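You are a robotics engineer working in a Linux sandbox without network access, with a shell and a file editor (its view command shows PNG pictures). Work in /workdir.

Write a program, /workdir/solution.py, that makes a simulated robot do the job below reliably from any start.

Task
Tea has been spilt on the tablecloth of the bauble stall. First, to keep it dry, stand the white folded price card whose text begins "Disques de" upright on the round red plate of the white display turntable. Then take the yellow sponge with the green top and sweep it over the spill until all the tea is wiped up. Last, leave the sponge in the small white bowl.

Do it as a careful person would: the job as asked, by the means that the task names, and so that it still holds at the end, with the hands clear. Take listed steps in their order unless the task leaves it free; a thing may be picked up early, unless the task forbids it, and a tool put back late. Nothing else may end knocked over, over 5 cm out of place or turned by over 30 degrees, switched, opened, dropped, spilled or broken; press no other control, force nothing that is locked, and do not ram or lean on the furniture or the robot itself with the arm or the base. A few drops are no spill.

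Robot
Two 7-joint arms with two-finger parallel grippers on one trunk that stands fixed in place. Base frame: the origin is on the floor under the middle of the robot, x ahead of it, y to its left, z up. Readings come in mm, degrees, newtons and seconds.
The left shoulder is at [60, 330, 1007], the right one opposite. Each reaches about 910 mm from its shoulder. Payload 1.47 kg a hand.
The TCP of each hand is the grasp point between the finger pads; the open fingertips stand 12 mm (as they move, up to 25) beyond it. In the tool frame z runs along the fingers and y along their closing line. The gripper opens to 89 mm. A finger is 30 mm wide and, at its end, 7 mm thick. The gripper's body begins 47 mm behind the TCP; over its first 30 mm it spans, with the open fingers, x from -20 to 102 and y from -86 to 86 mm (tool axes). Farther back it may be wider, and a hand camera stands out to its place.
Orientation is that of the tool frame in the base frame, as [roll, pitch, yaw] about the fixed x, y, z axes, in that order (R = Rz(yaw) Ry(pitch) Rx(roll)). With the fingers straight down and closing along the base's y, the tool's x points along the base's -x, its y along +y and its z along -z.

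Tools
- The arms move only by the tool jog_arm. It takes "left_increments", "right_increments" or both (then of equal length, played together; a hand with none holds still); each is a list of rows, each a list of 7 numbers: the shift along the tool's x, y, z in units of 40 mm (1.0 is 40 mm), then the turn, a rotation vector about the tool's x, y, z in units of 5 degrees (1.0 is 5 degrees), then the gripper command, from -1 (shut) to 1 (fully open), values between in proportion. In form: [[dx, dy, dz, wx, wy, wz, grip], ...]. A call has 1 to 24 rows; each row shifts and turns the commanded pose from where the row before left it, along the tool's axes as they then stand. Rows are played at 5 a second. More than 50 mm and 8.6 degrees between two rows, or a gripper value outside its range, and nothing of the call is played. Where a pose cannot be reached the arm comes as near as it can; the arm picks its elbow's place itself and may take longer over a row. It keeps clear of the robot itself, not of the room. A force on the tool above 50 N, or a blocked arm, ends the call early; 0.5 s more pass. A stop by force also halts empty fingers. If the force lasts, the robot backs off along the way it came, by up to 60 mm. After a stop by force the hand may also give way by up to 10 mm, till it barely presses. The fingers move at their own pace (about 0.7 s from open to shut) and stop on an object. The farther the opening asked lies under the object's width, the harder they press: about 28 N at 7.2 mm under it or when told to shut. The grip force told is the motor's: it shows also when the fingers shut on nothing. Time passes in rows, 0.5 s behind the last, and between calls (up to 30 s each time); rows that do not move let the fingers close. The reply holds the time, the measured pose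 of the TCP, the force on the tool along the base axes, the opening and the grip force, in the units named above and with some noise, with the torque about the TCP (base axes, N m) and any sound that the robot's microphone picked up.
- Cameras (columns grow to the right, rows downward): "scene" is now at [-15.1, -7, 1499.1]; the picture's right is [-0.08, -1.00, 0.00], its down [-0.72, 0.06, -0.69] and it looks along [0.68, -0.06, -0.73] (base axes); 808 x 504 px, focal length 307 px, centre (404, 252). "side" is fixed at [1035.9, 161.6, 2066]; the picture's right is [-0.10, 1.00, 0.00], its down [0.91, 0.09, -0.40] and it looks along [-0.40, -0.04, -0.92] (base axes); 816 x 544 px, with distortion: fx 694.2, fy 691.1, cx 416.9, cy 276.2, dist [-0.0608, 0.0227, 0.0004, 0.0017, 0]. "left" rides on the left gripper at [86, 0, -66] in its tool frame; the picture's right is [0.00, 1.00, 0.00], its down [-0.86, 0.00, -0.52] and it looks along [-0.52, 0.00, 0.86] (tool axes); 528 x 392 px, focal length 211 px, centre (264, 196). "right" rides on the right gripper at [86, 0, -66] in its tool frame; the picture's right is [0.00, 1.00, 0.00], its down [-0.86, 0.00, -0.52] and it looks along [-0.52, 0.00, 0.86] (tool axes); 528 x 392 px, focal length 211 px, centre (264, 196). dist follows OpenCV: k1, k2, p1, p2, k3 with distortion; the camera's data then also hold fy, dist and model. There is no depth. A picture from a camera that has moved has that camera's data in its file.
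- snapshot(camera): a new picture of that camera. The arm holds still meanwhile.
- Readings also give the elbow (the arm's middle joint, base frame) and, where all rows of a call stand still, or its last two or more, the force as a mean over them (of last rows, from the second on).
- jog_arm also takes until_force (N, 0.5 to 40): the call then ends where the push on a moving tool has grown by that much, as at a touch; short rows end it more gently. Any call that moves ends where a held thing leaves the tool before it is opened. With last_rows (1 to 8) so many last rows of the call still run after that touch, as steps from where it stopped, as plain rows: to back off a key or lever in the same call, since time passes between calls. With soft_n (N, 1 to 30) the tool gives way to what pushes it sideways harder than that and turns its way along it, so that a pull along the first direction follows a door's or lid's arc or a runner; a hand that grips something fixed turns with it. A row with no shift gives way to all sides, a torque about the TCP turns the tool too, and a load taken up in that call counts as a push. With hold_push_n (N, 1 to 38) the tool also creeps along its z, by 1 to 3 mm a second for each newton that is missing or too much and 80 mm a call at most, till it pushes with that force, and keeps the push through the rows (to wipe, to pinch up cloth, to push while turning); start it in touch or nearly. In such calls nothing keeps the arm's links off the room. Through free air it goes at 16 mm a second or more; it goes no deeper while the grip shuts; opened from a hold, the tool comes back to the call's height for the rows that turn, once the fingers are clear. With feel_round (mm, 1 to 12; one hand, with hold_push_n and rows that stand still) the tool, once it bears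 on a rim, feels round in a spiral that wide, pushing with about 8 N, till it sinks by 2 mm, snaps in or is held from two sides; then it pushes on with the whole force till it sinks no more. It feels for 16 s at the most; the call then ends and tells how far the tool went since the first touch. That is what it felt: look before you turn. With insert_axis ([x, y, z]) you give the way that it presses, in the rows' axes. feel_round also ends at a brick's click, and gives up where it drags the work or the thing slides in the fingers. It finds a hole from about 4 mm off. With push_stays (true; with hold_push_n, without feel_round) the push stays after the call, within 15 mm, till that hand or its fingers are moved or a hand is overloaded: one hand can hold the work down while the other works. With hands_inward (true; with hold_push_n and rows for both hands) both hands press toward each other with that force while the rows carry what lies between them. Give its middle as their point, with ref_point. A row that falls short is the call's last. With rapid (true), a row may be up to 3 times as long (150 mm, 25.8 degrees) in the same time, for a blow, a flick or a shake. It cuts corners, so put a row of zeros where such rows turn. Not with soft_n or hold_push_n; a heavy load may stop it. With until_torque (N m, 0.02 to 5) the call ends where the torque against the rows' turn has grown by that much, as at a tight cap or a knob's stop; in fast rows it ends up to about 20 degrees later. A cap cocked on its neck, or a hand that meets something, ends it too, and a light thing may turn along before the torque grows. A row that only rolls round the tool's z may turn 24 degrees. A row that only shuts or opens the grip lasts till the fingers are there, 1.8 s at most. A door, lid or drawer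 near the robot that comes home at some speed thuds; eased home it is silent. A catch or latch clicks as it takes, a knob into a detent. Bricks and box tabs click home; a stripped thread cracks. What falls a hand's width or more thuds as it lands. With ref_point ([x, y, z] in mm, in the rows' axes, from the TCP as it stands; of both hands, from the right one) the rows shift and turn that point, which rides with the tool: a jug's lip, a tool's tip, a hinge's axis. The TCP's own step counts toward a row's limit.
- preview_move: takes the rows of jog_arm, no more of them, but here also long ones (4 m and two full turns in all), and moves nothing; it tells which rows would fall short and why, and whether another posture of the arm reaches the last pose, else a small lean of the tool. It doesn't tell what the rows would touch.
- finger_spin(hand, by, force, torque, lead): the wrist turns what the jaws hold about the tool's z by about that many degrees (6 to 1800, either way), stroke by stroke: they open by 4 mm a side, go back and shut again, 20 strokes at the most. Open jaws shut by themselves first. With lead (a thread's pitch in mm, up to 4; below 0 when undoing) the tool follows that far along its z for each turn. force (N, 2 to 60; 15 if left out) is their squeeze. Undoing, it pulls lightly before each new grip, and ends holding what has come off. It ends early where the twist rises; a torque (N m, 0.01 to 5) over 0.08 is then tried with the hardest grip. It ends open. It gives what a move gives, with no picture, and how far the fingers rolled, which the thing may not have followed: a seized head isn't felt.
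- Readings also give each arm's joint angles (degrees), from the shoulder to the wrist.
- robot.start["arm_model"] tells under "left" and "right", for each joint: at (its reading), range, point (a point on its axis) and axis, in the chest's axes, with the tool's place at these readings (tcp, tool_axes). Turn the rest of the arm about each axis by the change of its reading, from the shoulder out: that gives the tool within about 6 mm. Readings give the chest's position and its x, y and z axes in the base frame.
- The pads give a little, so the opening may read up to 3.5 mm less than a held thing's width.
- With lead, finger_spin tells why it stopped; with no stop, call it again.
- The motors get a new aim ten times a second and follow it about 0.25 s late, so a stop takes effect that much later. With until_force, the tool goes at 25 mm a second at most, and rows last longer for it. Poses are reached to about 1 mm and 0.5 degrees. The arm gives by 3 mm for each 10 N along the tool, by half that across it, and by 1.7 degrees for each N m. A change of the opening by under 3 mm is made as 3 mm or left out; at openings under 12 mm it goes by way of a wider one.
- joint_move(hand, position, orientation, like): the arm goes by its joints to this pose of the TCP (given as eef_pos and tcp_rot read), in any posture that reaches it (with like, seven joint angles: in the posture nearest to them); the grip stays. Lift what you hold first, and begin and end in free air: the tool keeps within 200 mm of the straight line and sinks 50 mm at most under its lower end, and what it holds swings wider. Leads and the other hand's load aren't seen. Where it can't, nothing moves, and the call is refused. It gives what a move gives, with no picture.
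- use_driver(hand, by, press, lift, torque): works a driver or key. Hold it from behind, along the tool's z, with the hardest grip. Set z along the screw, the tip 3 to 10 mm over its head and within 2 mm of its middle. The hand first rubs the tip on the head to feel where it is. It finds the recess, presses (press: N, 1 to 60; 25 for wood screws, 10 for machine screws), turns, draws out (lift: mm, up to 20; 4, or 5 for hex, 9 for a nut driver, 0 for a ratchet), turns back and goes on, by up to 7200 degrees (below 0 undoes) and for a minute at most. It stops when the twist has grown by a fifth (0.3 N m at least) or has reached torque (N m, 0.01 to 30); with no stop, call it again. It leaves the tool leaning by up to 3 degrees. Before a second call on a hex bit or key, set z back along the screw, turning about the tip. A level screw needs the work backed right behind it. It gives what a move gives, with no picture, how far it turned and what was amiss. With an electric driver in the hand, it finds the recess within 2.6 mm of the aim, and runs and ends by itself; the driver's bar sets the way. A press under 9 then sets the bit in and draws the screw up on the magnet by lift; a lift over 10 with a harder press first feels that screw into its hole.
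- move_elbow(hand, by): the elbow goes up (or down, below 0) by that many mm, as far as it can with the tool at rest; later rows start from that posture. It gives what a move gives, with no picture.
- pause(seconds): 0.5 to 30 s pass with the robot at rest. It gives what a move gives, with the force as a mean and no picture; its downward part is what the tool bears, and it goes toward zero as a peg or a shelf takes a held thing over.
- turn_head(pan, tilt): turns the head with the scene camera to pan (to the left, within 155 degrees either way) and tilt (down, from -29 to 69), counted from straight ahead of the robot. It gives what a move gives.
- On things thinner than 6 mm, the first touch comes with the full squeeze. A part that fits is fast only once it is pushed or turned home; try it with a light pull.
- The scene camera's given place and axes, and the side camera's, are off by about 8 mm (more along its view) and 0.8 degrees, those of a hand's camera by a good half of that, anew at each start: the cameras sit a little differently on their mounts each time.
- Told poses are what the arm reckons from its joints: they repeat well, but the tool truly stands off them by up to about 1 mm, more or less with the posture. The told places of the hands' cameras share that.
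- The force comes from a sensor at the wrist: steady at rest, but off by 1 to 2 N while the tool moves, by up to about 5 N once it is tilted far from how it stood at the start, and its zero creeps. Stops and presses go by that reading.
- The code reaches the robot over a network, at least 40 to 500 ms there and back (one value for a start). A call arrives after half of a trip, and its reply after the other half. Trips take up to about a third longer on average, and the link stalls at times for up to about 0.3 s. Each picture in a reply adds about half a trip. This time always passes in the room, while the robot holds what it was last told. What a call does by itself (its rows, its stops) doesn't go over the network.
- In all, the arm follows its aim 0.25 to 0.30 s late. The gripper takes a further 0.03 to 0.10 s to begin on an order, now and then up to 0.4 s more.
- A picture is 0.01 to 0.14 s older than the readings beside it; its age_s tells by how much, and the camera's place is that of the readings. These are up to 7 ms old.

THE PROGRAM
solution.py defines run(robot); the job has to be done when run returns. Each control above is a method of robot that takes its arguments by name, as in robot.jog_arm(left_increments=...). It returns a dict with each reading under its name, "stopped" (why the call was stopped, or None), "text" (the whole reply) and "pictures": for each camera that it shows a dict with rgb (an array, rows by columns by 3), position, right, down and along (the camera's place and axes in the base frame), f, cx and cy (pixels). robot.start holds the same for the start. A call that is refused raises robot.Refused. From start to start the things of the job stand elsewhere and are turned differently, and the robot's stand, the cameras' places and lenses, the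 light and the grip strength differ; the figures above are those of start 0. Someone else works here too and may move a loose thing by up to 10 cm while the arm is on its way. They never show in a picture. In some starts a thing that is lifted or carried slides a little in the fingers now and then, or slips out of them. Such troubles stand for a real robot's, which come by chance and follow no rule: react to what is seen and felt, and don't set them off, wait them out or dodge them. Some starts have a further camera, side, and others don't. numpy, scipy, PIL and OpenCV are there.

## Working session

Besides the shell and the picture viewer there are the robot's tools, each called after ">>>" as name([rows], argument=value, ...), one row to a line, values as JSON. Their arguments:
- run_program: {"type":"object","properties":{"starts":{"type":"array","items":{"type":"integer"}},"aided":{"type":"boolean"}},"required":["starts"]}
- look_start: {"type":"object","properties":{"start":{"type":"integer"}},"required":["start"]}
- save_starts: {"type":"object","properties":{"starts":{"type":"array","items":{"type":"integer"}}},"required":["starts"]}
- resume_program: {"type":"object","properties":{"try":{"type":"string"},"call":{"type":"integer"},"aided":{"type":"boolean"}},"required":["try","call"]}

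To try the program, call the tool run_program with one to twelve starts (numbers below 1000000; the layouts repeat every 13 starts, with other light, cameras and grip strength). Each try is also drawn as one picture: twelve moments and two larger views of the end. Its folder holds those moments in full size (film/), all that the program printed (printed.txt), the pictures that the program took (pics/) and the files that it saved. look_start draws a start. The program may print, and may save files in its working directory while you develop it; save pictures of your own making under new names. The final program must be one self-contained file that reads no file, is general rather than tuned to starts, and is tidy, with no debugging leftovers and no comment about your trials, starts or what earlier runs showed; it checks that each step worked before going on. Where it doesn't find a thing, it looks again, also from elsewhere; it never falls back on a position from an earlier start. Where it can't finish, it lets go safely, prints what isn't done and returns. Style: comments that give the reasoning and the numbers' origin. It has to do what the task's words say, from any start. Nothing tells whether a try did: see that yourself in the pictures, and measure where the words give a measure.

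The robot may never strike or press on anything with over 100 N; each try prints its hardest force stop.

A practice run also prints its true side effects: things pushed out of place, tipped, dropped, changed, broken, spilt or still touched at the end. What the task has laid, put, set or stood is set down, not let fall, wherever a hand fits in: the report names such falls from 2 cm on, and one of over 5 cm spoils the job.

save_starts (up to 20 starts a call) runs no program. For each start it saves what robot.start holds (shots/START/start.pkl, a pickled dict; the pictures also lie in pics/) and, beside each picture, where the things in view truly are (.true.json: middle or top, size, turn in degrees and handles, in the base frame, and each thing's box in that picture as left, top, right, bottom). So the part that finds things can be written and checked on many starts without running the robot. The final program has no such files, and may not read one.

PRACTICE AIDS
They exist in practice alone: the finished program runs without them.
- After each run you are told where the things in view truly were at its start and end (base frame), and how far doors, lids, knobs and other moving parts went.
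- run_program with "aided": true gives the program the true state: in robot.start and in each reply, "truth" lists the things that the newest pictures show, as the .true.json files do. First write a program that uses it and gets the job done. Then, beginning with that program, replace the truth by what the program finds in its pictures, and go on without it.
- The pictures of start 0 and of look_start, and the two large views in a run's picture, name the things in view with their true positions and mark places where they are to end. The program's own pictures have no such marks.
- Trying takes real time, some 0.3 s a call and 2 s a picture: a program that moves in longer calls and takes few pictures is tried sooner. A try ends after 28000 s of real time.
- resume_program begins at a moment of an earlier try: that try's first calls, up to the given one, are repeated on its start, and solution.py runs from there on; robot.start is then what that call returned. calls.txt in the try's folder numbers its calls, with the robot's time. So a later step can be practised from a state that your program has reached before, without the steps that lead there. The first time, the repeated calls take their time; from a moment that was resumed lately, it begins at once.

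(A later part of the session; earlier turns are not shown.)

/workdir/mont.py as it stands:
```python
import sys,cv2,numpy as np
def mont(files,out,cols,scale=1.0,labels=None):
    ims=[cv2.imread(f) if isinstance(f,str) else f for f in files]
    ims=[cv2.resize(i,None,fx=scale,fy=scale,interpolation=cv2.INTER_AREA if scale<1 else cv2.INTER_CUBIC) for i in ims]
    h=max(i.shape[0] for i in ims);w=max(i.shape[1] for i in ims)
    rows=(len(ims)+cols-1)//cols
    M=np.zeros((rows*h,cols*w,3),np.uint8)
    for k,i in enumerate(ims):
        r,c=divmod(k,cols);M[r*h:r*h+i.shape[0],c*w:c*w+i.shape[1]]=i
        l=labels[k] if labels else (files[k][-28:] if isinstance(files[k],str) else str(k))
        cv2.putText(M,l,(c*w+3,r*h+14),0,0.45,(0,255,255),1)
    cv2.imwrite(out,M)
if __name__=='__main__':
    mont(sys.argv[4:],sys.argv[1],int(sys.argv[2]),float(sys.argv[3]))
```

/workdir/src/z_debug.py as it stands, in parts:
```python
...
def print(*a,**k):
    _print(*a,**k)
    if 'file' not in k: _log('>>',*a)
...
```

```bash
cd /workdir; cat src/d_job.py
```

```text
# ----------------------------------------------------------------------------------------- job

# How a thing is taken: its size, the height of the fingertips over its foot, how far ahead of its
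# middle they are, and the openings for coming down around it and for holding it.
# The fingertips meet the card's leaves 35 mm under the fold, where they are 24 mm apart; 8 mm less
# presses with some 6 N, half of what would crease it.  The sponge is held across its width,
# squashed by 14 mm, and near one end: the fingers have no room to open inside the bowl, and this
# keeps them above its rim when the other end is in.
Grasp = namedtuple("Grasp", "size tips ahead open shut")
GRASP = {"card": Grasp(CARD, 39.0, 0.0, 62.0, 16.0), "sponge": Grasp(SPONGE, 10.0, 25.0, 78.0, 46.0)}
LEANS = np.arange(0.0, 46.0, 5.0)
HEADINGS = np.arange(-180.0, 180.0, 10.0)
BOWL_TILT, BOWL_FLOOR = 38.0, 8.0


def holding(name, foot, heading, level, tilt=0.0):
    """The hand's pose when the thing's middle is over that point and its lowest edge is as high.

    The thing is level at the hand's lean `level`, and is now tilted by `tilt` beyond that.  The
    fingers are 30 mm wide, so a leaning one reaches lower with its corner, and farther ahead.
    """
    grasp, lean, tipped = GRASP[name], np.radians(level), np.radians(tilt)
    rise = grasp.tips + FINGERTIP * np.cos(lean) + 15 * np.sin(lean)
    ahead = grasp.ahead * (1 - level / 90)
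    up = rise * np.cos(tipped) + ahead * np.sin(tipped) + grasp.size[0] / 2 * abs(np.sin(tipped))
    ahead = ahead * np.cos(tipped) - (rise - grasp.size[2] / 2) * np.sin(tipped)
    offset = np.multiply.outer(up, UP) + np.asarray(ahead)[..., None] * toward(heading)
    return pose_at(foot + offset, heading, level + tilt)


def foot_of(name, pose, level):
    """The reverse of holding."""
    from_origin = holding(name, np.zeros(3), pose[..., 3], level, pose[..., 4] - level)
    return (pose - from_origin)[..., :3]


def raised(pose, by):
    return pose + np.array([0, 0, by, 0, 0])


class Job:
    def __init__(self, robot):
        self.robot = robot
        self.hands = {side: Hand(robot, side) for side in ("right", "left")}
        self.stall = None
        self.tea = None

    # Looking

    def use(self, side):
        """That hand, with the other one out of its way."""
        for other in self.hands.values():
            if other.side != side:
                other.park()
        return self.hands[side]

    def survey(self, attempt):
        """Pictures of the whole front of the stall; each attempt has other viewpoints."""
        height, forward = ((340, 0), (400, 70), (300, -30))[attempt % 3]
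        spots = (("left", 130), ("left", 430), ("right", -60), ("right", -340))
        return [self.use(side).look_down(np.array([590.0 + forward, y, TABLE]), height)
                for side, y in spots]

    def places_for(self, name, near=None, within=np.inf):
        places = self.stall.places(near, within)
        # The white sides of the bowl and of the turntable mustn't pass for the card.
        for other, found in self.stall.things.items():
            on_table = places[:, 2] == TABLE
            if other == "plate" and name != other:
                places = places[~on_table | (apart(places, found.place) > PLATE_RADIUS + 20)]
            if other == "bowl" and name == "card":
                places = places[apart(places, found.place) > BOWL_RADIUS + 10]
        if name in ("plate", "bowl"):
            places[:, 2] = TABLE
        return places

    def spot(self, name, views, near=None, within=np.inf):
        """Enter the thing in the map if the pictures show it."""
        found = fit(views, SHAPES[name], self.places_for(name, near, within))
        if name == "sponge" and "bowl" in self.stall.things:
            places = self.places_for("bowl", self.stall.things["bowl"].place, 60)
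            filled = fit(views, SHAPES["filled bowl"], places)
            if filled.score > max(found.score, SHAPES["filled bowl"].least):
                self.stall.note("bowl", filled)
                found = filled._replace(place=filled.place + BOWL_FLOOR * UP)
        if found.score < SHAPES[name].least:
            return None
        self.stall.note(name, found)
        return found

    def read_card(self, guess):
        """Look at both leaves of what may be the card; enter it in the map if the words are right."""
        for _ in range(2):   # a second time if it wasn't quite where the hand looked
            middle = guess.place + CARD[2] / 2 * UP
            eyes = guess.place + 110 * toward(guess.yaw + np.array([90.0, -90.0])) + 220 * UP
            strains = {side: max(strain(side, viewing(side, middle, eye)) for eye in eyes)
                       for side in self.hands}
            side = min(strains, key=strains.get)
            if not np.isfinite(strains[side]):
                return False
            views = [self.use(side).look_at(middle, eye) for eye in eyes]
            found = fit(views, SHAPES["card"], self.places_for("card", guess.place, 130))
            if found.score < SHAPES["card"].least:
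                return False
            # Other writing correlates by a third at most, the right words by twice that.
            if max(wording(view, found) for view in views) > 0.48:
                self.stall.note("card", found)
                return True
            if apart(found.place, guess.place) < 15 and abs(wrap(found.yaw - guess.yaw, 180)) < 20:
                break
            guess = found
        return False

    def search(self, name, views, near=None, within=np.inf):
        """Like spot, with more care for the card.  Other cards, labels and shadows fit its outline
        by up to 0.7, so unless it is known to be here and fits better, its words are read."""
        if name != "card":
            return bool(self.spot(name, views, near, within))
        places = self.places_for(name, near, within)
        for _ in range(3):
            guess = fit(views, SHAPES[name], places)
            if near is not None and guess.score > 0.7:
                self.stall.note(name, guess)
                return True
            if guess.score < 0.5:
                break
            if self.read_card(guess):
                return True
            places = places[apart(places, guess.place) > 60]
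        return False

    def take_stock(self):
        missing = ["plate", "sponge", "bowl", "card"]
        for attempt in range(3):
            views = self.survey(attempt)
            if self.stall is None:
                self.stall = Stall(views)
            missing = [name for name in missing if not self.search(name, views)]
            if self.tea is None:
                tea = max((tea_in(view) for view in views), key=len)
                if len(tea):
                    self.tea = tea
                    self.stall.note_spill(tea)
            if not missing and self.tea is not None:
                return
        raise Impossible(f"not found: {', '.join(missing) or 'the spill'}")

    def find(self, near, *names):
        """Look for things from two sides of where they should be, and then everywhere."""
        hand = self.use("left" if near[1] > 0 else "right")
        views = [hand.look_down(near + (0, y, 0), 270) for y in (-70, 70)]
        for name in names:
            if not (self.search(name, views, near, 160)
                    or any(self.search(name, self.survey(attempt)) for attempt in range(2))):
                raise Impossible(f"the {name} isn't to be seen standing anywhere")

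    # Planning

    def effort(self, name, side, pose):
        """The cost of a pose that holds the thing, or is about to, and of the way up from it."""
        dip = clash(self.stall, self.stall.heights(name), pose, GRASP[name].open)
        return np.maximum(strain(side, pose), strain(side, raised(pose, 50))) + dip / 10

    def easiest(self, name, side, poses):
        poses = poses.reshape(-1, 5)
        costs = self.effort(name, side, poses)
        return costs.min(), poses[costs.argmin()]

    def free_spots(self, name, near):
        """The 250 best spots for standing the thing on bare cloth, and their costs."""
        room = self.stall.room(name)[::2, ::2]
        spots, room = self.stall.points[::2, ::2][room > 0], room[room > 0]
        costs = (np.maximum(65 - room, 0) / 20) ** 2 + apart(spots, near) / 300
        best = np.argsort(costs)[:250]
        return spots[best], costs[best]

    def plan(self, name, cost_of_rest, holder):
        """Choose the hand and the grip: (side, pose of the grasp, pose of a stop or None).

        The hand must lean the same way at the grasp as at the goal, and neither arm reaches
        the whole stall.  So it may be best, or the only way, to stand the thing on bare cloth
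        first, turned to suit the hand that takes it on from there.
        """
        _, place, yaw = self.stall.things[name]
        ends = np.array([0.0, 180.0])
        rest = {side: np.array([cost_of_rest(side, lean) for lean in LEANS]) for side in self.hands}
        grasps = holding(name, place, wrap(yaw + ends)[:, None], LEANS)
        taking = {side: self.effort(name, side, grasps) for side in self.hands}
        if holder:   # then the first grip is the one that it has
            for side, costs in taking.items():
                costs[:] = np.where((LEANS == holder.level) & (side == holder.side), 0, np.inf)
        plans = []
        for side in self.hands:
            total = taking[side] + rest[side]
            plans.append((total.min(), side, grasps.reshape(-1, 5)[total.argmin()], None))

        spots, crowding = self.free_spots(name, place)
        stops = holding(name, spots[:, None, None], HEADINGS[:, None], LEANS)
        setting = {side: self.effort(name, side, stops) for side in self.hands}
        onward = np.min([(setting[side] + rest[side]).min(2) for side in self.hands], 0)
        onward = np.minimum(onward, np.roll(onward, len(HEADINGS) // 2, 1))
        for side in self.hands:
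            # The 2 stands for the chances of a mishap that one more grasp brings.
            total = 2 + taking[side].min(0) + setting[side] + (onward.T + crowding).T[..., None]
            best = np.unravel_index(total.argmin(), total.shape)
            grasp = grasps[taking[side][:, best[2]].argmin(), best[2]]
            plans.append((total.min(), side, grasp, stops[best]))
        cost, *plan = min(plans, key=lambda p: p[0])
        if not np.isfinite(cost):
            raise Impossible(f"no hand can bring the {name} where it has to go")
        return plan

    # Handling

    def holder(self):
        return next((hand for hand in self.hands.values() if hand.holds()), None)

    def grasp(self, name, side, pose):
        """Close that hand on the thing and return it, or None if the plan has to be made anew."""
        hand, before = self.use(side), self.stall.things[name]
        hand.opening = GRASP[name].open
        hand.travel(raised(pose, 55))
        # Someone may have moved it meanwhile, by up to 10 cm.
        found = self.spot(name, [hand.look()], before.place, 130)
        if not found:
            self.find(before.place, name)
            return None
        turned = wrap(found.yaw - pose[3], 180)
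        if apart(found.place, before.place) > 12 or abs(turned) > 10:
            return None
        hand.level = pose[4]
        pose = holding(name, found.place, pose[3] + turned, hand.level)
        hand.go([raised(pose, 45)])
        if hand.follow([pose], step=6, until_force=4):
            # A finger has landed on something.  If that is low, like the blanket's hem, a grip
            # from just above it still holds; the fingertips come forward by 6 mm as they close.
            if hand.pose()[2] > pose[2] + 10:
                raise Mishap(f"a finger landed on something beside the {name}")
            hand.shift(7 * UP)
        if name == "card":
            hand.grip(30)   # the last stretch is then slow enough not to strike it
        hand.grip(GRASP[name].shut)
        if not hand.holds():
            raise Mishap(f"the fingers closed beside the {name}")
        return hand

    def take(self, name, cost_of_rest):
        """Get the thing into a grip that suits the rest of the step; returns the hand."""
        for _ in range(10):
            holder = self.holder()
            side, pose, stop = self.plan(name, cost_of_rest, holder)
            hand = holder or self.grasp(name, side, pose)
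            if hand and stop is None:
                return hand
            if hand:
                self.carry(hand, name, stop)
                self.set_down(hand, name, stop)
        raise Mishap(f"the {name} could not be taken")

    def carry(self, hand, name, goal):
        """Bring what the hand holds to a goal's place and attitude, just clear of what is there."""
        start = hand.pose()
        here, there = (foot_of(name, pose, hand.level) for pose in (start, goal))

        def poses_along(feet):
            gone = apart(feet, here) / (apart(feet, here) + apart(feet, there) + 1e-6)
            heading = start[3] + gone * (wrap(goal[3]) - start[3])
            lean = start[4] + gone * (goal[4] - start[4])
            return holding(name, feet, heading, hand.level, lean - hand.level)

        toll = np.minimum(strain(hand.side, poses_along(self.stall.points + 50 * UP)), 200)
        poses = poses_along(self.stall.way(name, here, there, toll))
        poses[-1, 3:] = goal[3:]
        for _ in range(3):   # the hand, too, has to clear things
            poses[:, 2] += clash(self.stall, self.stall.heights(name), poses, hand.opening)
        hand.go(poses[:1], step=15)
        hand.go(poses, step=25)
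        if not hand.holds():
            raise Mishap(f"the {name} slipped out of the fingers")

    def peek(self, hand, point, ahead):
        """A picture of a spot by the hand that holds the sponge.  The sponge hides the lower half
        of it, so the hand stops short of the spot and leans until its camera looks down."""
        feet = point - ahead * toward(HEADINGS)
        feet[:, 2] = self.stall.clearance("sponge", feet)
        poses = holding("sponge", feet, HEADINGS, hand.level, max(38 - hand.level, 0))
        costs = (self.effort("sponge", hand.side, poses)
                 + self.stall.at(self.stall.harm("sponge"), feet) / 5)
        if not np.isfinite(costs.min()):
            raise Mishap("the hand can't look there with the sponge in it")
        self.carry(hand, "sponge", poses[costs.argmin()])
        return hand.look()

    def touch_down(self, hand, pose, force):
        """Lower the hand until what it holds bears on something, at about that pose's height."""
        if hand.pose()[2] > pose[2] + 18:
            hand.go([raised(pose, 15)], step=15)
        stopped = hand.follow([raised(pose, -8)], step=2, until_force=force)
        if not stopped or not hand.holds():
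            raise Mishap("nothing bore on the hand where it was lowered")

    def set_down(self, hand, name, pose):
        self.touch_down(hand, pose, 2)
        hand.grip(GRASP[name].open)
        hand.shift(55 * UP, step=20)
        self.stall.note(name, Found(1.0, foot_of(name, pose, hand.level), pose[3]))

    def put_aside(self, hand, name):
        """Stand what the hand holds on bare cloth near by."""
        spots, crowding = self.free_spots(name, hand.pose())
        poses = holding(name, spots[:, None], HEADINGS, hand.level)
        costs = self.effort(name, hand.side, poses) + crowding[:, None]
        pose = poses.reshape(-1, 5)[costs.argmin()]
        self.carry(hand, name, pose)
        self.set_down(hand, name, pose)

    def free_hands(self, name):
        """Leave both hands empty, open and clear.  Returns where the lower one last was."""
        readings = self.robot.pause(seconds=0.5)
        for hand in self.hands.values():
            hand.readings = readings
        hand = min(self.hands.values(), key=lambda hand: hand.pose()[2])
        if hand.holds():
            try:
                self.put_aside(hand, name)
            except Mishap:
                if hand.holds():   # then it is set down right here, on whatever is there
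                    hand.shift((TABLE + 25 - hand.pose()[2]) * UP, step=4, until_force=2)
        last = hand.pose()[:3]
        hand.grip(GRASP[name].open)
        hand.shift(max(CLEAR - last[2], 0) * UP, step=20)
        return last

    def persist(self, name, step):
        """Repeat a step until it tells that it worked."""
        lost = False
        for _ in range(15):
            try:
                if lost:
                    self.find(self.free_hands(name), name)
                lost = False
                if step():
                    return
            except Mishap as mishap:
                print(f"Looking again: {mishap}"[:110])
                lost = True
        raise Impossible(f"too many mishaps with the {name}")

    def still_there(self, name, view, least):
        """Check in a picture, taken with a full hand, that a goal hasn't been moved."""
        before = self.stall.things[name].place
        found = fit([view], SHAPES[name], self.places_for(name, before, 130))
        if found.score < least:
            self.put_aside(self.holder(), "card" if name == "plate" else "sponge")
            self.find(before, name)
            return False
        self.stall.note(name, found)
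        return apart(found.place, before) < 15

    # The steps

    def over_plate(self, side, lean):
        top = self.stall.things["plate"].place + PLATE_HEIGHT * UP
        return self.easiest("card", side, holding("card", top, HEADINGS, lean))

    def card_is_on_plate(self):
        """Upright, as the fitted shape is, and with its whole foot on the plate."""
        card, plate = (self.stall.things[name].place for name in ("card", "plate"))
        return card[2] > TABLE and apart(card, plate) < PLATE_RADIUS - np.hypot(*CARD[:2]) / 2 - 7

    def stand_card(self):
        if not self.card_is_on_plate():
            hand = self.take("card", lambda side, lean: self.over_plate(side, lean)[0])
            goal = self.over_plate(hand.side, hand.level)[1]
            self.carry(hand, "card", goal)
            if not self.still_there("plate", hand.look(), 0.4):   # the hand hides a third of it
                return False
            self.set_down(hand, "card", goal)
            self.find(goal[:3], "plate", "card")
        return self.card_is_on_plate()

    def strokes(self, side, lean):
        """The best set of strokes over the tea: (cost, a pair of poses for each stroke).

        The sponge goes sideways, so that the fingers push it rather than drag it.  Each stroke
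        runs on past the tea as far as the bowl, the wares and the table's edge allow.
        """
        heights = self.stall.heights("sponge")
        taken = heights > 15
        half = np.array([SPONGE[0] / 2, SPONGE[1] / 2, 0])
        outline = half * [(u, v, 0) for u in (-1, -0.5, 0, 0.5, 1) for v in (-1, 0, 1)]
        best = np.inf, []
        for heading in HEADINGS[::2]:
            turn = turn_z(heading)
            tea = self.tea @ turn
            low, high = tea.min(0), tea.max(0)
            # The sponge's ends overhang the tea by 12 mm, and the lanes overlap by half.
            spare = max((high - low)[0] / 2 + 12 - half[0], 0)
            lanes = (low + high)[0] / 2 + np.linspace(-spare, spare, int(np.ceil(spare / 22)) + 1)
            along = np.arange(low[1] - 15, high[1] + 20, 5)
            cost, strokes, left = 0.0, [], np.ones(len(tea), bool)
            for lane in lanes:
                feet = np.array([(lane, y, TABLE) for y in along]) @ turn.T
                poses = holding("sponge", feet, heading, lean)
                strains = strain(side, poses)
                free = (np.isfinite(strains) & (self.stall.at(self.stall.inland, feet) > 20)
                        & (clash(self.stall, heights, poses, 48) < 8)
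                        & (self.stall.at(taken, feet[:, None] + outline @ turn.T).max(1) < 0.5))
                runs = ndimage.label(free)[0]
                if free.sum() < 3:
                    continue
                run = np.flatnonzero(runs == np.bincount(runs[free]).argmax())
                strokes.append(poses[run[[0, -1]]])
                cost = max(cost, strains[run].max() + 1 - len(run) / len(along))
                left &= ((abs(tea[:, 0] - lane) > half[0] - 5)
                         | (tea[:, 1] < along[run[0]] - half[1] + 8)
                         | (tea[:, 1] > along[run[-1]] + half[1] - 8))
            if strokes and left.mean() < 0.5:
                best = min(best, (cost + 20 * left.mean(), np.array(strokes)), key=lambda b: b[0])
        return best

    def in_bowl(self, side, level):
        """The best pose for the sponge in the bowl: (cost, pose).

        The sponge is longer than the bowl is wide, so it goes in with its free end down.  It then
        lies on the rim with that end against the far wall, its lowest edge 8 mm over the cloth
        and its middle 12 mm from the bowl's toward the raised end.
        """
        feet = self.stall.things["bowl"].place + BOWL_FLOOR * UP + 12 * toward(HEADINGS)
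        poses = holding("sponge", feet, HEADINGS, level, BOWL_TILT)
        costs = np.maximum(strain(side, poses), self.effort("sponge", side, raised(poses, 10)))
        # Leaning farther, the gripper's body would come down on the rim.
        return costs.min() if level + BOWL_TILT < 70 else np.inf, poses[costs.argmin()]

    def wipe(self):
        hand = self.take("sponge", lambda side, lean: (self.strokes(side, lean)[0]
                                                       + min(self.in_bowl(side, lean)[0], 4)))
        strokes = self.strokes(hand.side, hand.level)[1]
        if not len(strokes):
            raise Impossible("the rest of the tea is out of the sponge's reach")
        # Down at the stroke's end that has the most room, then there and back along each stroke.
        room = np.minimum(self.stall.distance(self.stall.heights("sponge") > 0), self.stall.inland)
        room = self.stall.at(room, foot_of("sponge", strokes, hand.level))
        first, end = np.unravel_index(room.argmax(), room.shape)
        strokes = strokes[np.argsort(abs(np.arange(len(strokes)) - first))]
        path = strokes[:, [end, 1 - end, end]].reshape(-1, 5)
        self.carry(hand, "sponge", path[0])
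        self.touch_down(hand, path[0], 3)
        for pose in raised(path[1:], hand.pose()[2] - 1.5 - path[0, 2]):
            # The tea may reach the blanket; a stroke that meets it has gone as far as it can.
            hand.follow([pose], step=5, until_force=6)
            if not hand.holds():
                raise Mishap("the sponge slipped out of the fingers")
        view = self.peek(hand, self.stall.points[self.stall.spill].mean(0), 150)
        near = self.stall.distance(self.stall.spill) < 25
        self.tea = tea_in(view, lambda points: self.stall.at(near, points) > 0.5)
        print("tea left", len(self.tea))
        return len(self.tea) < 5

    def sponge_is_in_bowl(self):
        return self.stall.things["sponge"].place[2] == TABLE + BOWL_FLOOR

    def leave_sponge(self):
        self.stall.spill[:] = False
        if not self.sponge_is_in_bowl():
            hand = self.take("sponge", lambda side, lean: self.in_bowl(side, lean)[0])
            view = self.peek(hand, self.stall.things["bowl"].place, 125)
            if not self.still_there("bowl", view, SHAPES["bowl"].least):
                return False
            goal = self.in_bowl(hand.side, hand.level)[1]
            # In on a slant, so that the low end passes well inside the rim.
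            slant = np.append(UP + 0.4 * toward(goal[3]), (0, 0))
            self.carry(hand, "sponge", goal + 55 * slant)
            hand.go([goal + 30 * slant], step=10)
            stopped = hand.follow([goal - 12 * slant], step=2, until_force=3)
            if not (stopped and hand.holds() and hand.pose()[2] < goal[2] + 15):
                raise Mishap("the sponge didn't come to rest deep in the bowl")
            hand.grip(70)
            hand.grip(89)
            hand.shift(-50 * tool_axes(goal)[2], step=15)
            self.find(goal[:3], "sponge")
        return self.sponge_is_in_bowl()

    def check_card(self):
        self.find(self.stall.things["plate"].place, "plate", "card")
        return self.stand_card()


def run(robot):
    job = Job(robot)
    steps = [("stand the card on the turntable", "card", job.stand_card),
             ("wipe up the tea", "sponge", job.wipe),
             ("leave the sponge in the bowl", "sponge", job.leave_sponge),
             ("see that the card still stands", "card", job.check_card)]
    try:
        job.take_stock()
        while steps:
            job.persist(*steps[0][1:])
            steps.pop(0)
        print("Done.")
    except (Impossible, Mishap, robot.Refused) as trouble:
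        print(f"Stopped: {trouble}. Not done: {'; '.join(step[0] for step in steps)}.")
        with suppress(Mishap, robot.Refused):
            job.free_hands(steps[0][1])
```

```bash
cd /workdir; cat build.sh lg.sh ev.py show.py src/z_debug.py; ls runs | tail -30; ls runs/017_start20 runs/017_start20/pics | head -80
```

```text
#!/bin/bash
cd /workdir; cat src/a_see.py src/b_map.py src/c_arm.py src/d_job.py > core.py
if [ "$1" = final ]; then cp core.py solution.py; else cat core.py src/z_debug.py $@ > solution.py; fi
python3 -m py_compile solution.py
#!/bin/bash
# lg.sh run from [to]
sed -n "/$2/,${3:-\$}p" runs/$1/moves.txt | sed -E 's/stopped in row ([0-9]+) \((left|right) hand\): the force[^c]*c[^c]*(mu|muc|much)? /TOUCH\1 /; s/stopped in row ([0-9]+) \((left|right) hand\): the held thing[^;]*;?/LEFT\1/; s/ p\[.*//; s/\.[0-9]([],])/\1/g; s/\{.until_force.: /{/' | cut -c1-200
"""ev.py run... : compact events"""
import sys,re,glob,numpy as np
for r in sys.argv[1:]:
  for d in sorted(glob.glob(f'runs/{r}*')):
    print('==',d[5:]); L=open(d+'/moves.txt').read().split('\n'); fmax=0; out=[]
    for i,l in enumerate(L):
        m=re.match(r'(\d+) t[\d.]+ (.) (\d+) (\{.*\})? ?(\[\S+\]) (\[\S+\]) (\[\S+\]) (\S+) (\S+) q (\S+) (.*)',l)
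        if m:
            f=np.linalg.norm(eval(m[7])); fmax=max(fmax,f); q=eval(m[10])
            tr=re.sub(r'.*?(?=c\[|s\[)','',m[11],count=1); tr=re.sub(r' b\[.*','',tr)
            if 'left the' in m[11] or f>9 or max(abs(q[0]),abs(q[2]),abs(q[4]),abs(q[6]))>165:
                out.append(f"{m[1]}{m[2]} {np.round(eval(m[5])).astype(int)} F{f:.0f} o{m[8]} {'LEFT' if 'left the' in m[11] else ''} {tr} {q if max(map(abs,q[::2]))>165 else ''}")
        elif l.startswith('>>'): out.append(l[:60] if 'stopped in' not in l else '>> '+l[40:85])
        elif 'words' in l: out[-1:]=[(out[-1] if out else '')+' w'+l.split()[1]]
        elif 'plan' in l:
            s=re.sub(r'\.(?=[ \]])','',re.sub(r'\s+',' ',l)).replace('[ ','[')
            out.append(s)
        elif 'fit' in l:
            m=re.match(r'\s+fit (\w+(?: bowl)?) (\d) (\S+) (\[.*?\]|None) \S+ (?:err (\[.*?\]))?',l)
            sc=float(m[3]); e=np.linalg.norm([float(x) for x in m[5][1:-1].split()]) if m[5] else 0
            if m[1]!='filled bowl' and (sc<(0.5 if m[1]=='plate' else 0.66) or e>12): out.append(f" fit {m[1]} {m[2]} {sc} e{e:.0f}")
    print('\n'.join(out)); print('Fmax',round(fmax,1))
"""show.py cols scale run:idx,idx ... -> view/m1.png with fits drawn"""
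import sys,pickle,cv2,numpy as np,core as S
from mont import mont
ims=[];lab=[]
for a in sys.argv[3:]:
    r,idx=a.split(':');L=pickle.load(open(f'runs/{r}/log.pkl','rb'))
    for i in (range(len(L)) if idx=='all' else map(int,idx.split(','))):
        e=L[i];p=e['pic'];im=p['rgb'][...,::-1].copy()
        for k,n,f in e['fits']:
            if f[1] is None or k not in S.SHAPES: continue
            P=S.SHAPES[k].edges[:,0]@S.turn_z(f[2]).T+f[1];d=(P-p['position'])@np.array([p['right'],p['down'],p['along']]).T
            for u in (np.array([p['cx'],p['cy']])+p['f']*d[:,:2]/d[:,2:]):
                x,y=np.rint(u).astype(int)
                if 0<=x<528 and 0<=y<392: im[y,x]=(255,0,255)
        ims.append(im);lab.append(f"{r} {i} "+' '.join(f"{k}{f[0]:.2f}" for k,n,f in e['fits']))
mont(ims,'view/m1.png',int(sys.argv[1]),float(sys.argv[2]),lab)


# ======================= development only =======================
import pickle as _pk, traceback as _tb, time as _time
_LOG=open('moves.txt','w'); _PICS=[]; _TR={}
_N={'card':'christmas disc price card','sponge':'sponge','bowl':'weighing bowl','plate':'turntable'}
def _log(*a): print(*a,file=_LOG,flush=True)
def _short():
    o=[]
    for k,n in _N.items():
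        if n in _TR:
            t=_TR[n]; o.append(f"{k[0]}{[int(v) for v in t.get('centre',t.get('top'))]}"+(f"y{t.get('yaw')}t{t.get('tilt')}" if k=='card' else ''))
    return ' '.join(o).replace(', ',',')
class _Spy:
    def __init__(s,r): s._r=r; s.start=r.start; s.Refused=r.Refused; s.n=0
    def __getattr__(s,name):
        def call(**kw):
            r=getattr(s._r,name)(**kw); s.n+=1
            for t in r.get('truth') or []: _TR[t['name']]=t
            if name=='snapshot':
                _PICS.append(dict(n=s.n,hand=kw['camera'],pic=r['pictures'][kw['camera']],truth=dict(_TR),fits=[])); _log(s.n,'snap',kw['camera'],'pic',len(_PICS)-1,_short())
            elif name=='jog_arm':
                h='left' if 'left_increments' in kw else 'right'
                o={k:v for k,v in kw.items() if 'incr' not in k}
                _log(s.n,f"t{r['t']}",h[0],len(kw[h+'_increments']),o or '',*[str(r[h+'_'+k]).replace(' ','') for k in('eef_pos','tcp_rot','force','opening','grasp_force')],'q',str([int(v) for v in r[h+'_joint angles']]).replace(' ',''),(r['stopped'] or '')[:70],_short() if r[h+'_grasp_force']>1 or r['stopped'] else '')
            else: _log(s.n,name,kw)
            return r
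        return call
_fit=fit
def fit(views,shape,places):
    t0=_time.process_time(); f=_fit(views,shape,places); k=[k for k,v in SHAPES.items() if v is shape]; k=k[0] if k else 'other'; e=''
    if _N.get(k) in _TR and f.place is not None:
        t=_TR[_N[k]]; e=f"err {np.round(f.place[:2]-t.get('centre',t.get('top'))[:2],1)}"+(f" {wrap(f.yaw-t['yaw'],180):.1f}" if k=='card' else '')
    _log('   fit',k,len(views),f"{f.score:.2f}",f.place,f"{f.yaw:.1f}",e,f"{_time.process_time()-t0:.1f}s")
    if _PICS: _PICS[-1]['fits'].append((k,len(views),tuple(f)))
    return f
_wording=wording
def wording(v,c):
    w=_wording(v,c); _log('   words',round(float(w),2)); return w
_plan=Job.plan
def _p(s,name,c,h):
    r=_plan(s,name,c,h); _log('   plan',name,r[0],np.round(r[1]),None if r[2] is None else np.round(r[2])); return r
Job.plan=_p
_run=run
_print=print
def print(*a,**k):
    _print(*a,**k)
    if 'file' not in k: _log('>>',*a)
def run(robot):
    try: _run(_Spy(robot))
    except Exception: _print(_tb.format_exc()[-900:])
    _pk.dump(_PICS,open('log.pkl','wb'))
006_start11
006_start12
006_start23
006_start3
007_start0
007_start4
008_start0
008_start4
009_start0
009_start4
009_start5
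010_start4
011_start4
012_start0
012_start2
012_start4
013_start2
014_start4
015_start1
015_start11
015_start12
015_start2
015_start3
016_start12
017_start18
017_start19
017_start20
017_start21
017_start22
017_start36
runs/017_start20:
calls.txt
film
film.png
log.pkl
moves.txt
pics
printed.txt
solution.py

runs/017_start20/pics:
000_left.json
000_left.png
000_right.json
000_right.png
000_scene.json
000_scene.png
000_side.json
000_side.png
007_left.json
007_left.png
009_left.json
009_left.png
014_right.json
014_right.png
017_right.json
017_right.png
020_right.json
020_right.png
023_right.json
023_right.png
027_right.json
027_right.png
031_right.json
031_right.png
046_right.json
046_right.png
048_right.json
048_right.png
051_right.json
051_right.png
070_left.json
070_left.png
087_right.json
087_right.png
089_right.json
089_right.png
094_left.json
094_left.png
109_left.json
109_left.png
111_left.json
111_left.png
113_left.json
113_left.png
117_left.json
117_left.png
120_left.json
120_left.png
123_left.json
123_left.png
127_right.json
127_right.png
130_right.json
130_right.png
132_right.json
132_right.png
136_right.json
136_right.png
142_left.json
142_left.png
144_left.json
144_left.png
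148_right.json
148_right.png
151_right.json
151_right.png
156_left.json
156_left.png
159_left.json
```

```bash
cd /workdir; python3 ev.py 017 | cut -c1-220
```

```text
== 017_start18
 w0.84 w0.31
 plan card right [612 -300 817 -56 40] None
 plan card left [582 -284 817 -54 35] None
 fit card 1 0.56 e10
 plan card left [544 -272 817 -53 30] None
 fit card 1 0.61 e2
44l [559 300 878] F1 o16.0 LEFT c[578,298,833]y-12.0t0 s[594,-43,766] 
>>  hand): the held thing left the tool; the com
 fit card 2 0.5 e124
 fit card 2 0.53 e8
 fit card 2 0.46 e166
 fit card 4 0.62 e9
 fit card 2 0.48 e8
 fit card 4 0.5 e905
 fit card 2 0.44 e132
 fit card 4 0.6 e917
 fit card 4 0.56 e211
 fit card 2 0.45 e280
>> Stopped: the card isn't to be seen standing anywhere. Not
Fmax 1.2
== 017_start19
 w0.31 w0.83
 plan card left [466 -213 816 -111 15] None
29l [571   4 879] F1 o15.7 LEFT c[548,-52,787]y106.0t0 s[506,37,766] 
>> t hand): the held thing left the tool; the co
 plan card left [546 -56 813 -73 0] None
45l [584  28 871] F0 o15.2 LEFT c[559,-22,787]y110.0t0 s[506,37,766] 
>>  hand): the held thing left the tool; the com
 plan card left [558 -28 813 -70 0] None
60l [554 -17 868] F0 o14.4 LEFT c[552,-29,787]y104.0t0 s[506,37,766] 
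>>  hand): the held thing left the tool; the com
 plan card left [554 -24 813 -76 0] None
80l [620 192 865] F0 o14.4 LEFT c[623,142,787]y136.0t0 s[506,37,766] 
>> t hand): the held thing left the tool; the co
 plan card left [620 138 813 -44 0] None
96l [566 452 873] F1 o14.7 LEFT c[573,438,829]y-171.0t37 s[506,37,766] 
>> t hand): the held thing left the tool; the co
 fit card 2 0.64 e8
 fit card 2 0.57 e9
 fit card 2 0.58 e192
 fit card 2 0.39 e65
 fit card 2 0.44 e194
 fit card 4 0.65 e4
 fit card 2 0.57 e7
 fit card 4 0.59 e202
 fit card 2 0.37 e183
 fit card 4 0.58 e269
 fit card 2 0.37 e248
 fit card 4 0.64 e6
 fit card 2 0.59 e7 w0.28 w0.28
 fit card 4 0.61 e890
 fit card 4 0.54 e339
>> Stopped: the card isn't to be seen standing anywhere. Not
Fmax 2.0
== 017_start20
 w0.29 w0.69
 plan card right [552 -313 813 73 0] [540 -280 813 -40 0]
 plan card right [579 -254 813 73 0] [540 -280 813 -40 0]
30r [ 560 -273  828] F0 o15.2 LEFT c[572,-270,787]y16.0t0 s[621,-41,766] 
>> ht hand): the held thing left the tool; the c
 plan card right [570 -268 813 14 0] [540 -280 813 -40 0]
 plan card left [540 -280 817 -40 30] None
60l [550 -73 864] F1 o15.2 LEFT c[562,-148,787]y-33.0t0 s[621,-41,766] 
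>> t hand): the held thing left the tool; the co
 plan card left [560 -148 816 -33 15] None
80l [657 137 869] F0 o14.8 LEFT c[653,171,762]y-10.0t108 s[621,-41,766] 
>> t hand): the held thing left the tool; the co
 fit card 2 0.63 e21
 fit card 2 0.48 e19
 fit card 2 0.46 e200
 fit card 4 0.5 e630
 fit card 2 0.44 e632
 fit card 4 0.49 e276
 fit card 4 0.54 e16
 fit card 2 0.49 e19
 fit card 4 0.54 e787
 fit card 4 0.53 e149
 fit card 2 0.44 e26
>> Stopped: the card isn't to be seen standing anywhere. Not
Fmax 1.3
== 017_start21
 w0.25 w0.72
 plan card left [558 -281 817 -83 35] None
 plan card left [602 -245 817 -81 35] None
 plan card left [624 -223 817 -83 40] None
 fit card 1 0.62 e7
36l [640 448 879] F1 o15.1 LEFT c[629,450,833]y179.0t0 s[704,25,766] 
>>  hand): the held thing left the tool; the com
 plan sponge left [706 10 788 -92 30] None
>> tea left 0
 plan sponge left [708 39 788 88 30] None
65l [642 132 881] F1 o47.3  c[629,450,833]y179.0t0 s[644,131,848] [22, 18, -4, 123, 175, 30, -175]
67l [622 139 828] F3 o47.3  c[629,450,833]y179.0t0 s[624,138,797] [92, 65, -69, 130, 170, 46, -112]
68l [622 138 828] F1 o70.3    [92, 65, -69, 130, 170, 46, -112]
69l [622 138 826] F1 o88.8    [92, 65, -69, 130, 170, 46, -112]
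70l [579 154 846] F1 o88.8    [101, 61, -74, 140, 169, 47, -113]
 fit sponge 2 0.57 e11
>> Done.
Fmax 3.6
== 017_start22
 w0.78 w0.3
 plan card left [528 -248 817 -82 25] None
 fit card 1 0.61 e4
 plan card left [557 -314 817 -82 40] None
32l [563 205 856] F1 o15.5 LEFT c[584,170,794]y-19.0t35 s[618,-11,766] 
>> t hand): the held thing left the tool; the co
 fit card 2 0.56 e11
 fit card 2 0.51 e13
 fit card 2 0.49 e113
 fit card 4 0.54 e10
 fit card 2 0.49 e10
 fit card 4 0.5 e705
 fit card 4 0.66 e787
 fit card 4 0.55 e11
 fit card 2 0.5 e15
 fit card 4 0.51 e240
>> Stopped: the card isn't to be seen standing anywhere. Not
Fmax 0.9
== 017_start36
 w0.5 w0.29
 plan card left [570 -304 817 -56 40] None
 plan sponge right [609 -12 784 -14 0] None
>> tea left 0
 plan sponge right [558 -4 784 165 0] None
 fit bowl 1 0.61 e1
 fit sponge 2 0.6 e17
>> Done.
Fmax 5.1
```

```bash
cd /workdir; export OMP_NUM_THREADS=1 OPENBLAS_NUM_THREADS=1; ./lg.sh 017_start18 '^40' | head -60; python3 - <<'E'
import pickle
for r in (18,19,20,22):
    L=pickle.load(open(f'runs/017_start{r}/log.pkl','rb'))
    print(r,[(i,e['n']) for i,e in enumerate(L)])
E
```

```text
40 t80.1 l 3  [547,-273,817] [-179,-29,-53] [0,-0,0] 30.0 0.0 q [39,55,15,72,-22,25,10]  
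41 t81.5 l 3  [547,-273,817] [-179,-29,-53] [0,-0,0] 18.9 6.4 q [39,55,15,72,-22,25,10]  c[547,-271,788]y-52.0t0 s[594,-43,766] b[580,106,774]
42 t82.6 l 2  [548,-273,832] [-179,-29,-53] [-0,-0,-0] 18.5 5.9 q [39,53,16,72,-21,26,9]  c[547,-271,803]y-52.0t0 s[594,-43,766] b[580,106,774]
43 t88.0 l 24  [629,230,876] [179,-30,-8] [-0,0,-0] 18.5 5.5 q [1,13,7,129,-10,7,9]  c[627,231,847]y-7.0t1 s[594,-43,766] b[580,106,774]
44 t89.3 l 4  [558,300,878] [179,-30,-0] [-0,-0,-0] 16.0 0.0 q [0,1,2,145,-10,3,12] LEFT4 the comman c[578,298,833]y-12.0t0 s[594,-43,766] b[580,106,774]
>> Looking again: LEFT4 the commanded pose is now the measu
45 pause {'seconds': 0.5}
46 pause {'seconds': 0.7}
47 t93.2 l 3  [558,300,878] [179,-29,-0] [0,0,-0] 61.6 0.0 q [0,1,2,145,-11,3,12]  
48 t94.2 l 2  [558,300,914] [179,-29,-0] [0,-0,0] 61.6 0.0 q [0,-4,2,144,-5,10,8]  
49 t95.4 l 3  [467,250,919] [-179,-31,-11] [0,0,-0] 61.6 0.1 q [10,-22,1,161,1,9,-1]  
50 snap left pic 11 c[578,297,833]y-12.0t0 s[594,-43,766] b[580,106,774]
51 t96.8 l 3  [466,362,919] [-179,-31,4] [0,-0,0] 61.6 0.1 q [-4,-23,0,162,-2,10,1]  
52 snap left pic 12 c[578,297,833]y-12.0t0 s[594,-43,766] b[580,106,774]
   fit card 2 0.50 [512.5 402.5 750. ] 109.2 err [-65.5 105] -58.8 0.5s
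53 t100.2 l 5  [405,365,861] [179,-50,9] [0,-0,-0] 61.6 0.1 q [32,-38,-56,170,-144,23,117]  
54 snap left pic 13 c[578,297,833]y-12.0t0 s[594,-43,766] b[580,106,774]
55 t101.4 l 2  [405,365,915] [-179,-50,8] [-0,-0,-0] 61.6 0.0 q [13,-42,-38,170,-122,11,99]  
56 t104.5 l 8  [530,425,904] [-179,0,9] [-0,0,-0] 61.6 0.2 q [50,14,-65,120,15,55,-13]  
57 snap left pic 14 c[578,297,833]y-12.0t0 s[594,-43,766] b[580,106,774]
   fit card 2 0.53 [571.  300.5 796. ] 166.2 err [-7.   3] -1.8 0.3s
   fit card 2 0.46 [513.  144.5 750. ] 90.8 err [ -65.  -152] -77.2 0.4s
58 t107.0 l 1  [531,425,914] [-179,0,9] [-0,-0,-0] 61.6 0.1 q [51,12,-66,119,13,56,-12]  
59 t109.0 l 7  [488,167,989] [180,-31,-20] [0,-0,-0] 61.6 0.1 q [58,-26,-37,145,-34,27,25]  
60 snap left pic 15 c[578,297,833]y-12.0t0 s[594,-43,766] b[580,106,774]
61 t111.3 l 7  [486,410,989] [179,-31,10] [0,-0,0] 61.6 0.0 q [33,-35,-43,148,-44,33,32]  
62 snap left pic 16 c[578,297,833]y-12.0t0 s[594,-43,766] b[580,106,774]
63 t113.1 l 5  [410,530,1029] [179,-0,19] [0,0,-0] 61.6 0.1 q [37,-29,-55,120,-23,77,11]  
64 move_elbow {'hand': 'left', 'by': 150}
65 t118.1 r 11  [494,-109,989] [179,-31,27] [0,-0,-0] 62.0 0.0 q [33,-15,-6,142,-4,22,2]  
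66 snap right pic 17 c[578,297,833]y-12.0t0 s[594,-43,766] b[580,106,774]
67 t120.2 r 6  [482,-338,988] [-180,-31,-1] [0,-0,-0] 62.0 0.0 q [10,-29,-12,153,-13,25,9]  
68 snap right pic 18 c[578,297,833]y-12.0t0 s[594,-43,766] b[580,106,774]
   fit card 4 0.62 [581. 289. 796.] 161.5 err [ 3. -8.] -6.5 5.4s
69 t128.4 r 6  [410,-528,1028] [-179,-0,-19] [0,-0,-0] 62.0 0.0 q [3,-17,-29,121,-8,73,-2]  
70 move_elbow {'hand': 'right', 'by': 150}
71 t132.7 l 10  [499,189,915] [-179,-27,-4] [0,0,-0] 61.6 0.0 q [12,-10,5,148,-19,16,30]  
72 snap left pic 19 c[578,297,833]y-12.0t0 s[594,-43,766] b[580,106,774]
73 t135.5 l 6  [544,397,933] [179,-12,-4] [0,0,0] 61.6 0.1 q [9,-1,-18,128,3,41,-15]  
74 snap left pic 20 c[578,297,833]y-12.0t0 s[594,-43,766] b[580,106,774]
   fit card 2 0.48 [583.5 302.5 796. ] 167.8 err [5.5 5] -0.2 0.4s
   fit card 4 0.50 [ 535.  -606.5  750. ] 24.8 err [ -43.  -903] 36.8 5.1s
75 t144.0 l 7  [547,168,1048] [-179,-31,-18] [0,-0,0] 61.6 0.0 q [19,-14,-1,130,0,32,0]  
76 snap left pic 21 c[578,297,833]y-12.0t0 s[594,-43,766] b[580,106,774]
77 t146.1 l 7  [541,410,1048] [-180,-31,9] [-0,0,-0] 61.6 0.0 q [2,-19,-11,135,-7,32,5]  
78 snap left pic 22 c[578,297,833]y-12.0t0 s[594,-43,766] b[580,106,774]
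79 t147.9 l 5  [410,529,1030] [179,-0,19] [0,0,0] 61.6 0.1 q [-4,-16,-22,121,-5,72,-4]  
80 move_elbow {'hand': 'left', 'by': 150}
81 t152.6 r 12  [552,-109,1048] [-179,-31,23] [0,-0,-0] 62.0 0.1 q [28,-9,-4,125,-1,32,1]  
82 snap right pic 23 c[578,297,833]y-12.0t0 s[594,-43,766] b[580,106,774]
83 t155.4 r 6  [541,-336,1049] [179,-31,-0] [-0,-0,-0] 62.0 0.1 q [12,-21,-12,136,-8,33,6]  
84 snap right pic 24 c[578,297,833]y-12.0t0 s[594,-43,766] b[580,106,774]
   fit card 4 0.70 [582.5 294.  796. ] 161.5 err [ 4.5 -3. ] -6.5 7.3s
85 t164.7 r 6  [408,-529,1029] [-179,0,-20] [-0,-0,-0] 62.0 0.0 q [2,-17,-28,121,-8,73,-2]  
86 move_elbow {'hand': 'right', 'by': 150}
87 t168.2 l 10  [503,192,917] [-179,-28,-3] [-0,0,0] 61.6 0.1 q [7,-10,10,148,-18,15,30]  
88 snap left pic 25 c[578,297,833]y-12.0t0 s[594,-43,766] b[580,106,774]
89 t170.2 l 6  [546,403,933] [179,-11,-4] [0,0,-0] 61.6 0.0 q [4,-1,-14,127,4,42,-16]  
90 snap left pic 26 c[578,297,833]y-12.0t0 s[594,-43,766] b[580,106,774]
   fit card 2 0.44 [585.5 165.  750. ] 136.2 err [   7.5 -132. ] -31.8 0.4s
18 [(0, 5), (1, 7), (2, 11), (3, 13), (4, 15), (5, 18), (6, 21), (7, 26), (8, 31), (9, 33), (10, 37), (11, 50), (12, 52), (13, 54), (14, 57), (15, 60), (16, 62), (17, 66), (18, 68), (19, 72), (20, 74), (21, 76), (22, 78), (23, 82), (24, 84), (25, 88), (26, 90), (27, 94), (28, 97)]
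19 [(0, 5), (1, 7), (2, 11), (3, 13), (4, 15), (5, 18), (6, 23), (7, 35), (8, 37), (9, 39), (10, 51), (11, 53), (12, 55), (13, 68), (14, 70), (15, 74), (16, 86), (17, 88), (18, 90), (19, 102), (20, 104), (21, 106), (22, 109), (23, 112), (24, 115), (25, 118), (26, 120), (27, 124), (28, 126), (29, 130), (30, 133), (31, 136), (32, 139), (33, 144), (34, 147), (35, 152), (36, 154), (37, 158), (38, 160), (39, 164), (40, 167)]
20 [(0, 5), (1, 7), (2, 11), (3, 13), (4, 15), (5, 18), (6, 21), (7, 24), (8, 36), (9, 38), (10, 40), (11, 54), (12, 68), (13, 70), (14, 74), (15, 86), (16, 88), (17, 90), (18, 93), (19, 96), (20, 98), (21, 102), (22, 104), (23, 106), (24, 109), (25, 114), (26, 116), (27, 120), (28, 122), (29, 126), (30, 129), (31, 134), (32, 137)]
22 [(0, 5), (1, 7), (2, 11), (3, 13), (4, 15), (5, 18), (6, 23), (7, 26), (8, 38), (9, 40), (10, 42), (11, 45), (12, 48), (13, 50), (14, 54), (15, 56), (16, 60), (17, 63), (18, 66), (19, 68), (20, 72), (21, 74), (22, 78), (23, 81)]
```

```bash
cd /workdir; export OMP_NUM_THREADS=1 OPENBLAS_NUM_THREADS=1; python3 show.py 3 1 017_start18:11,12,13,14,19,20
```

```text
(no output)
```

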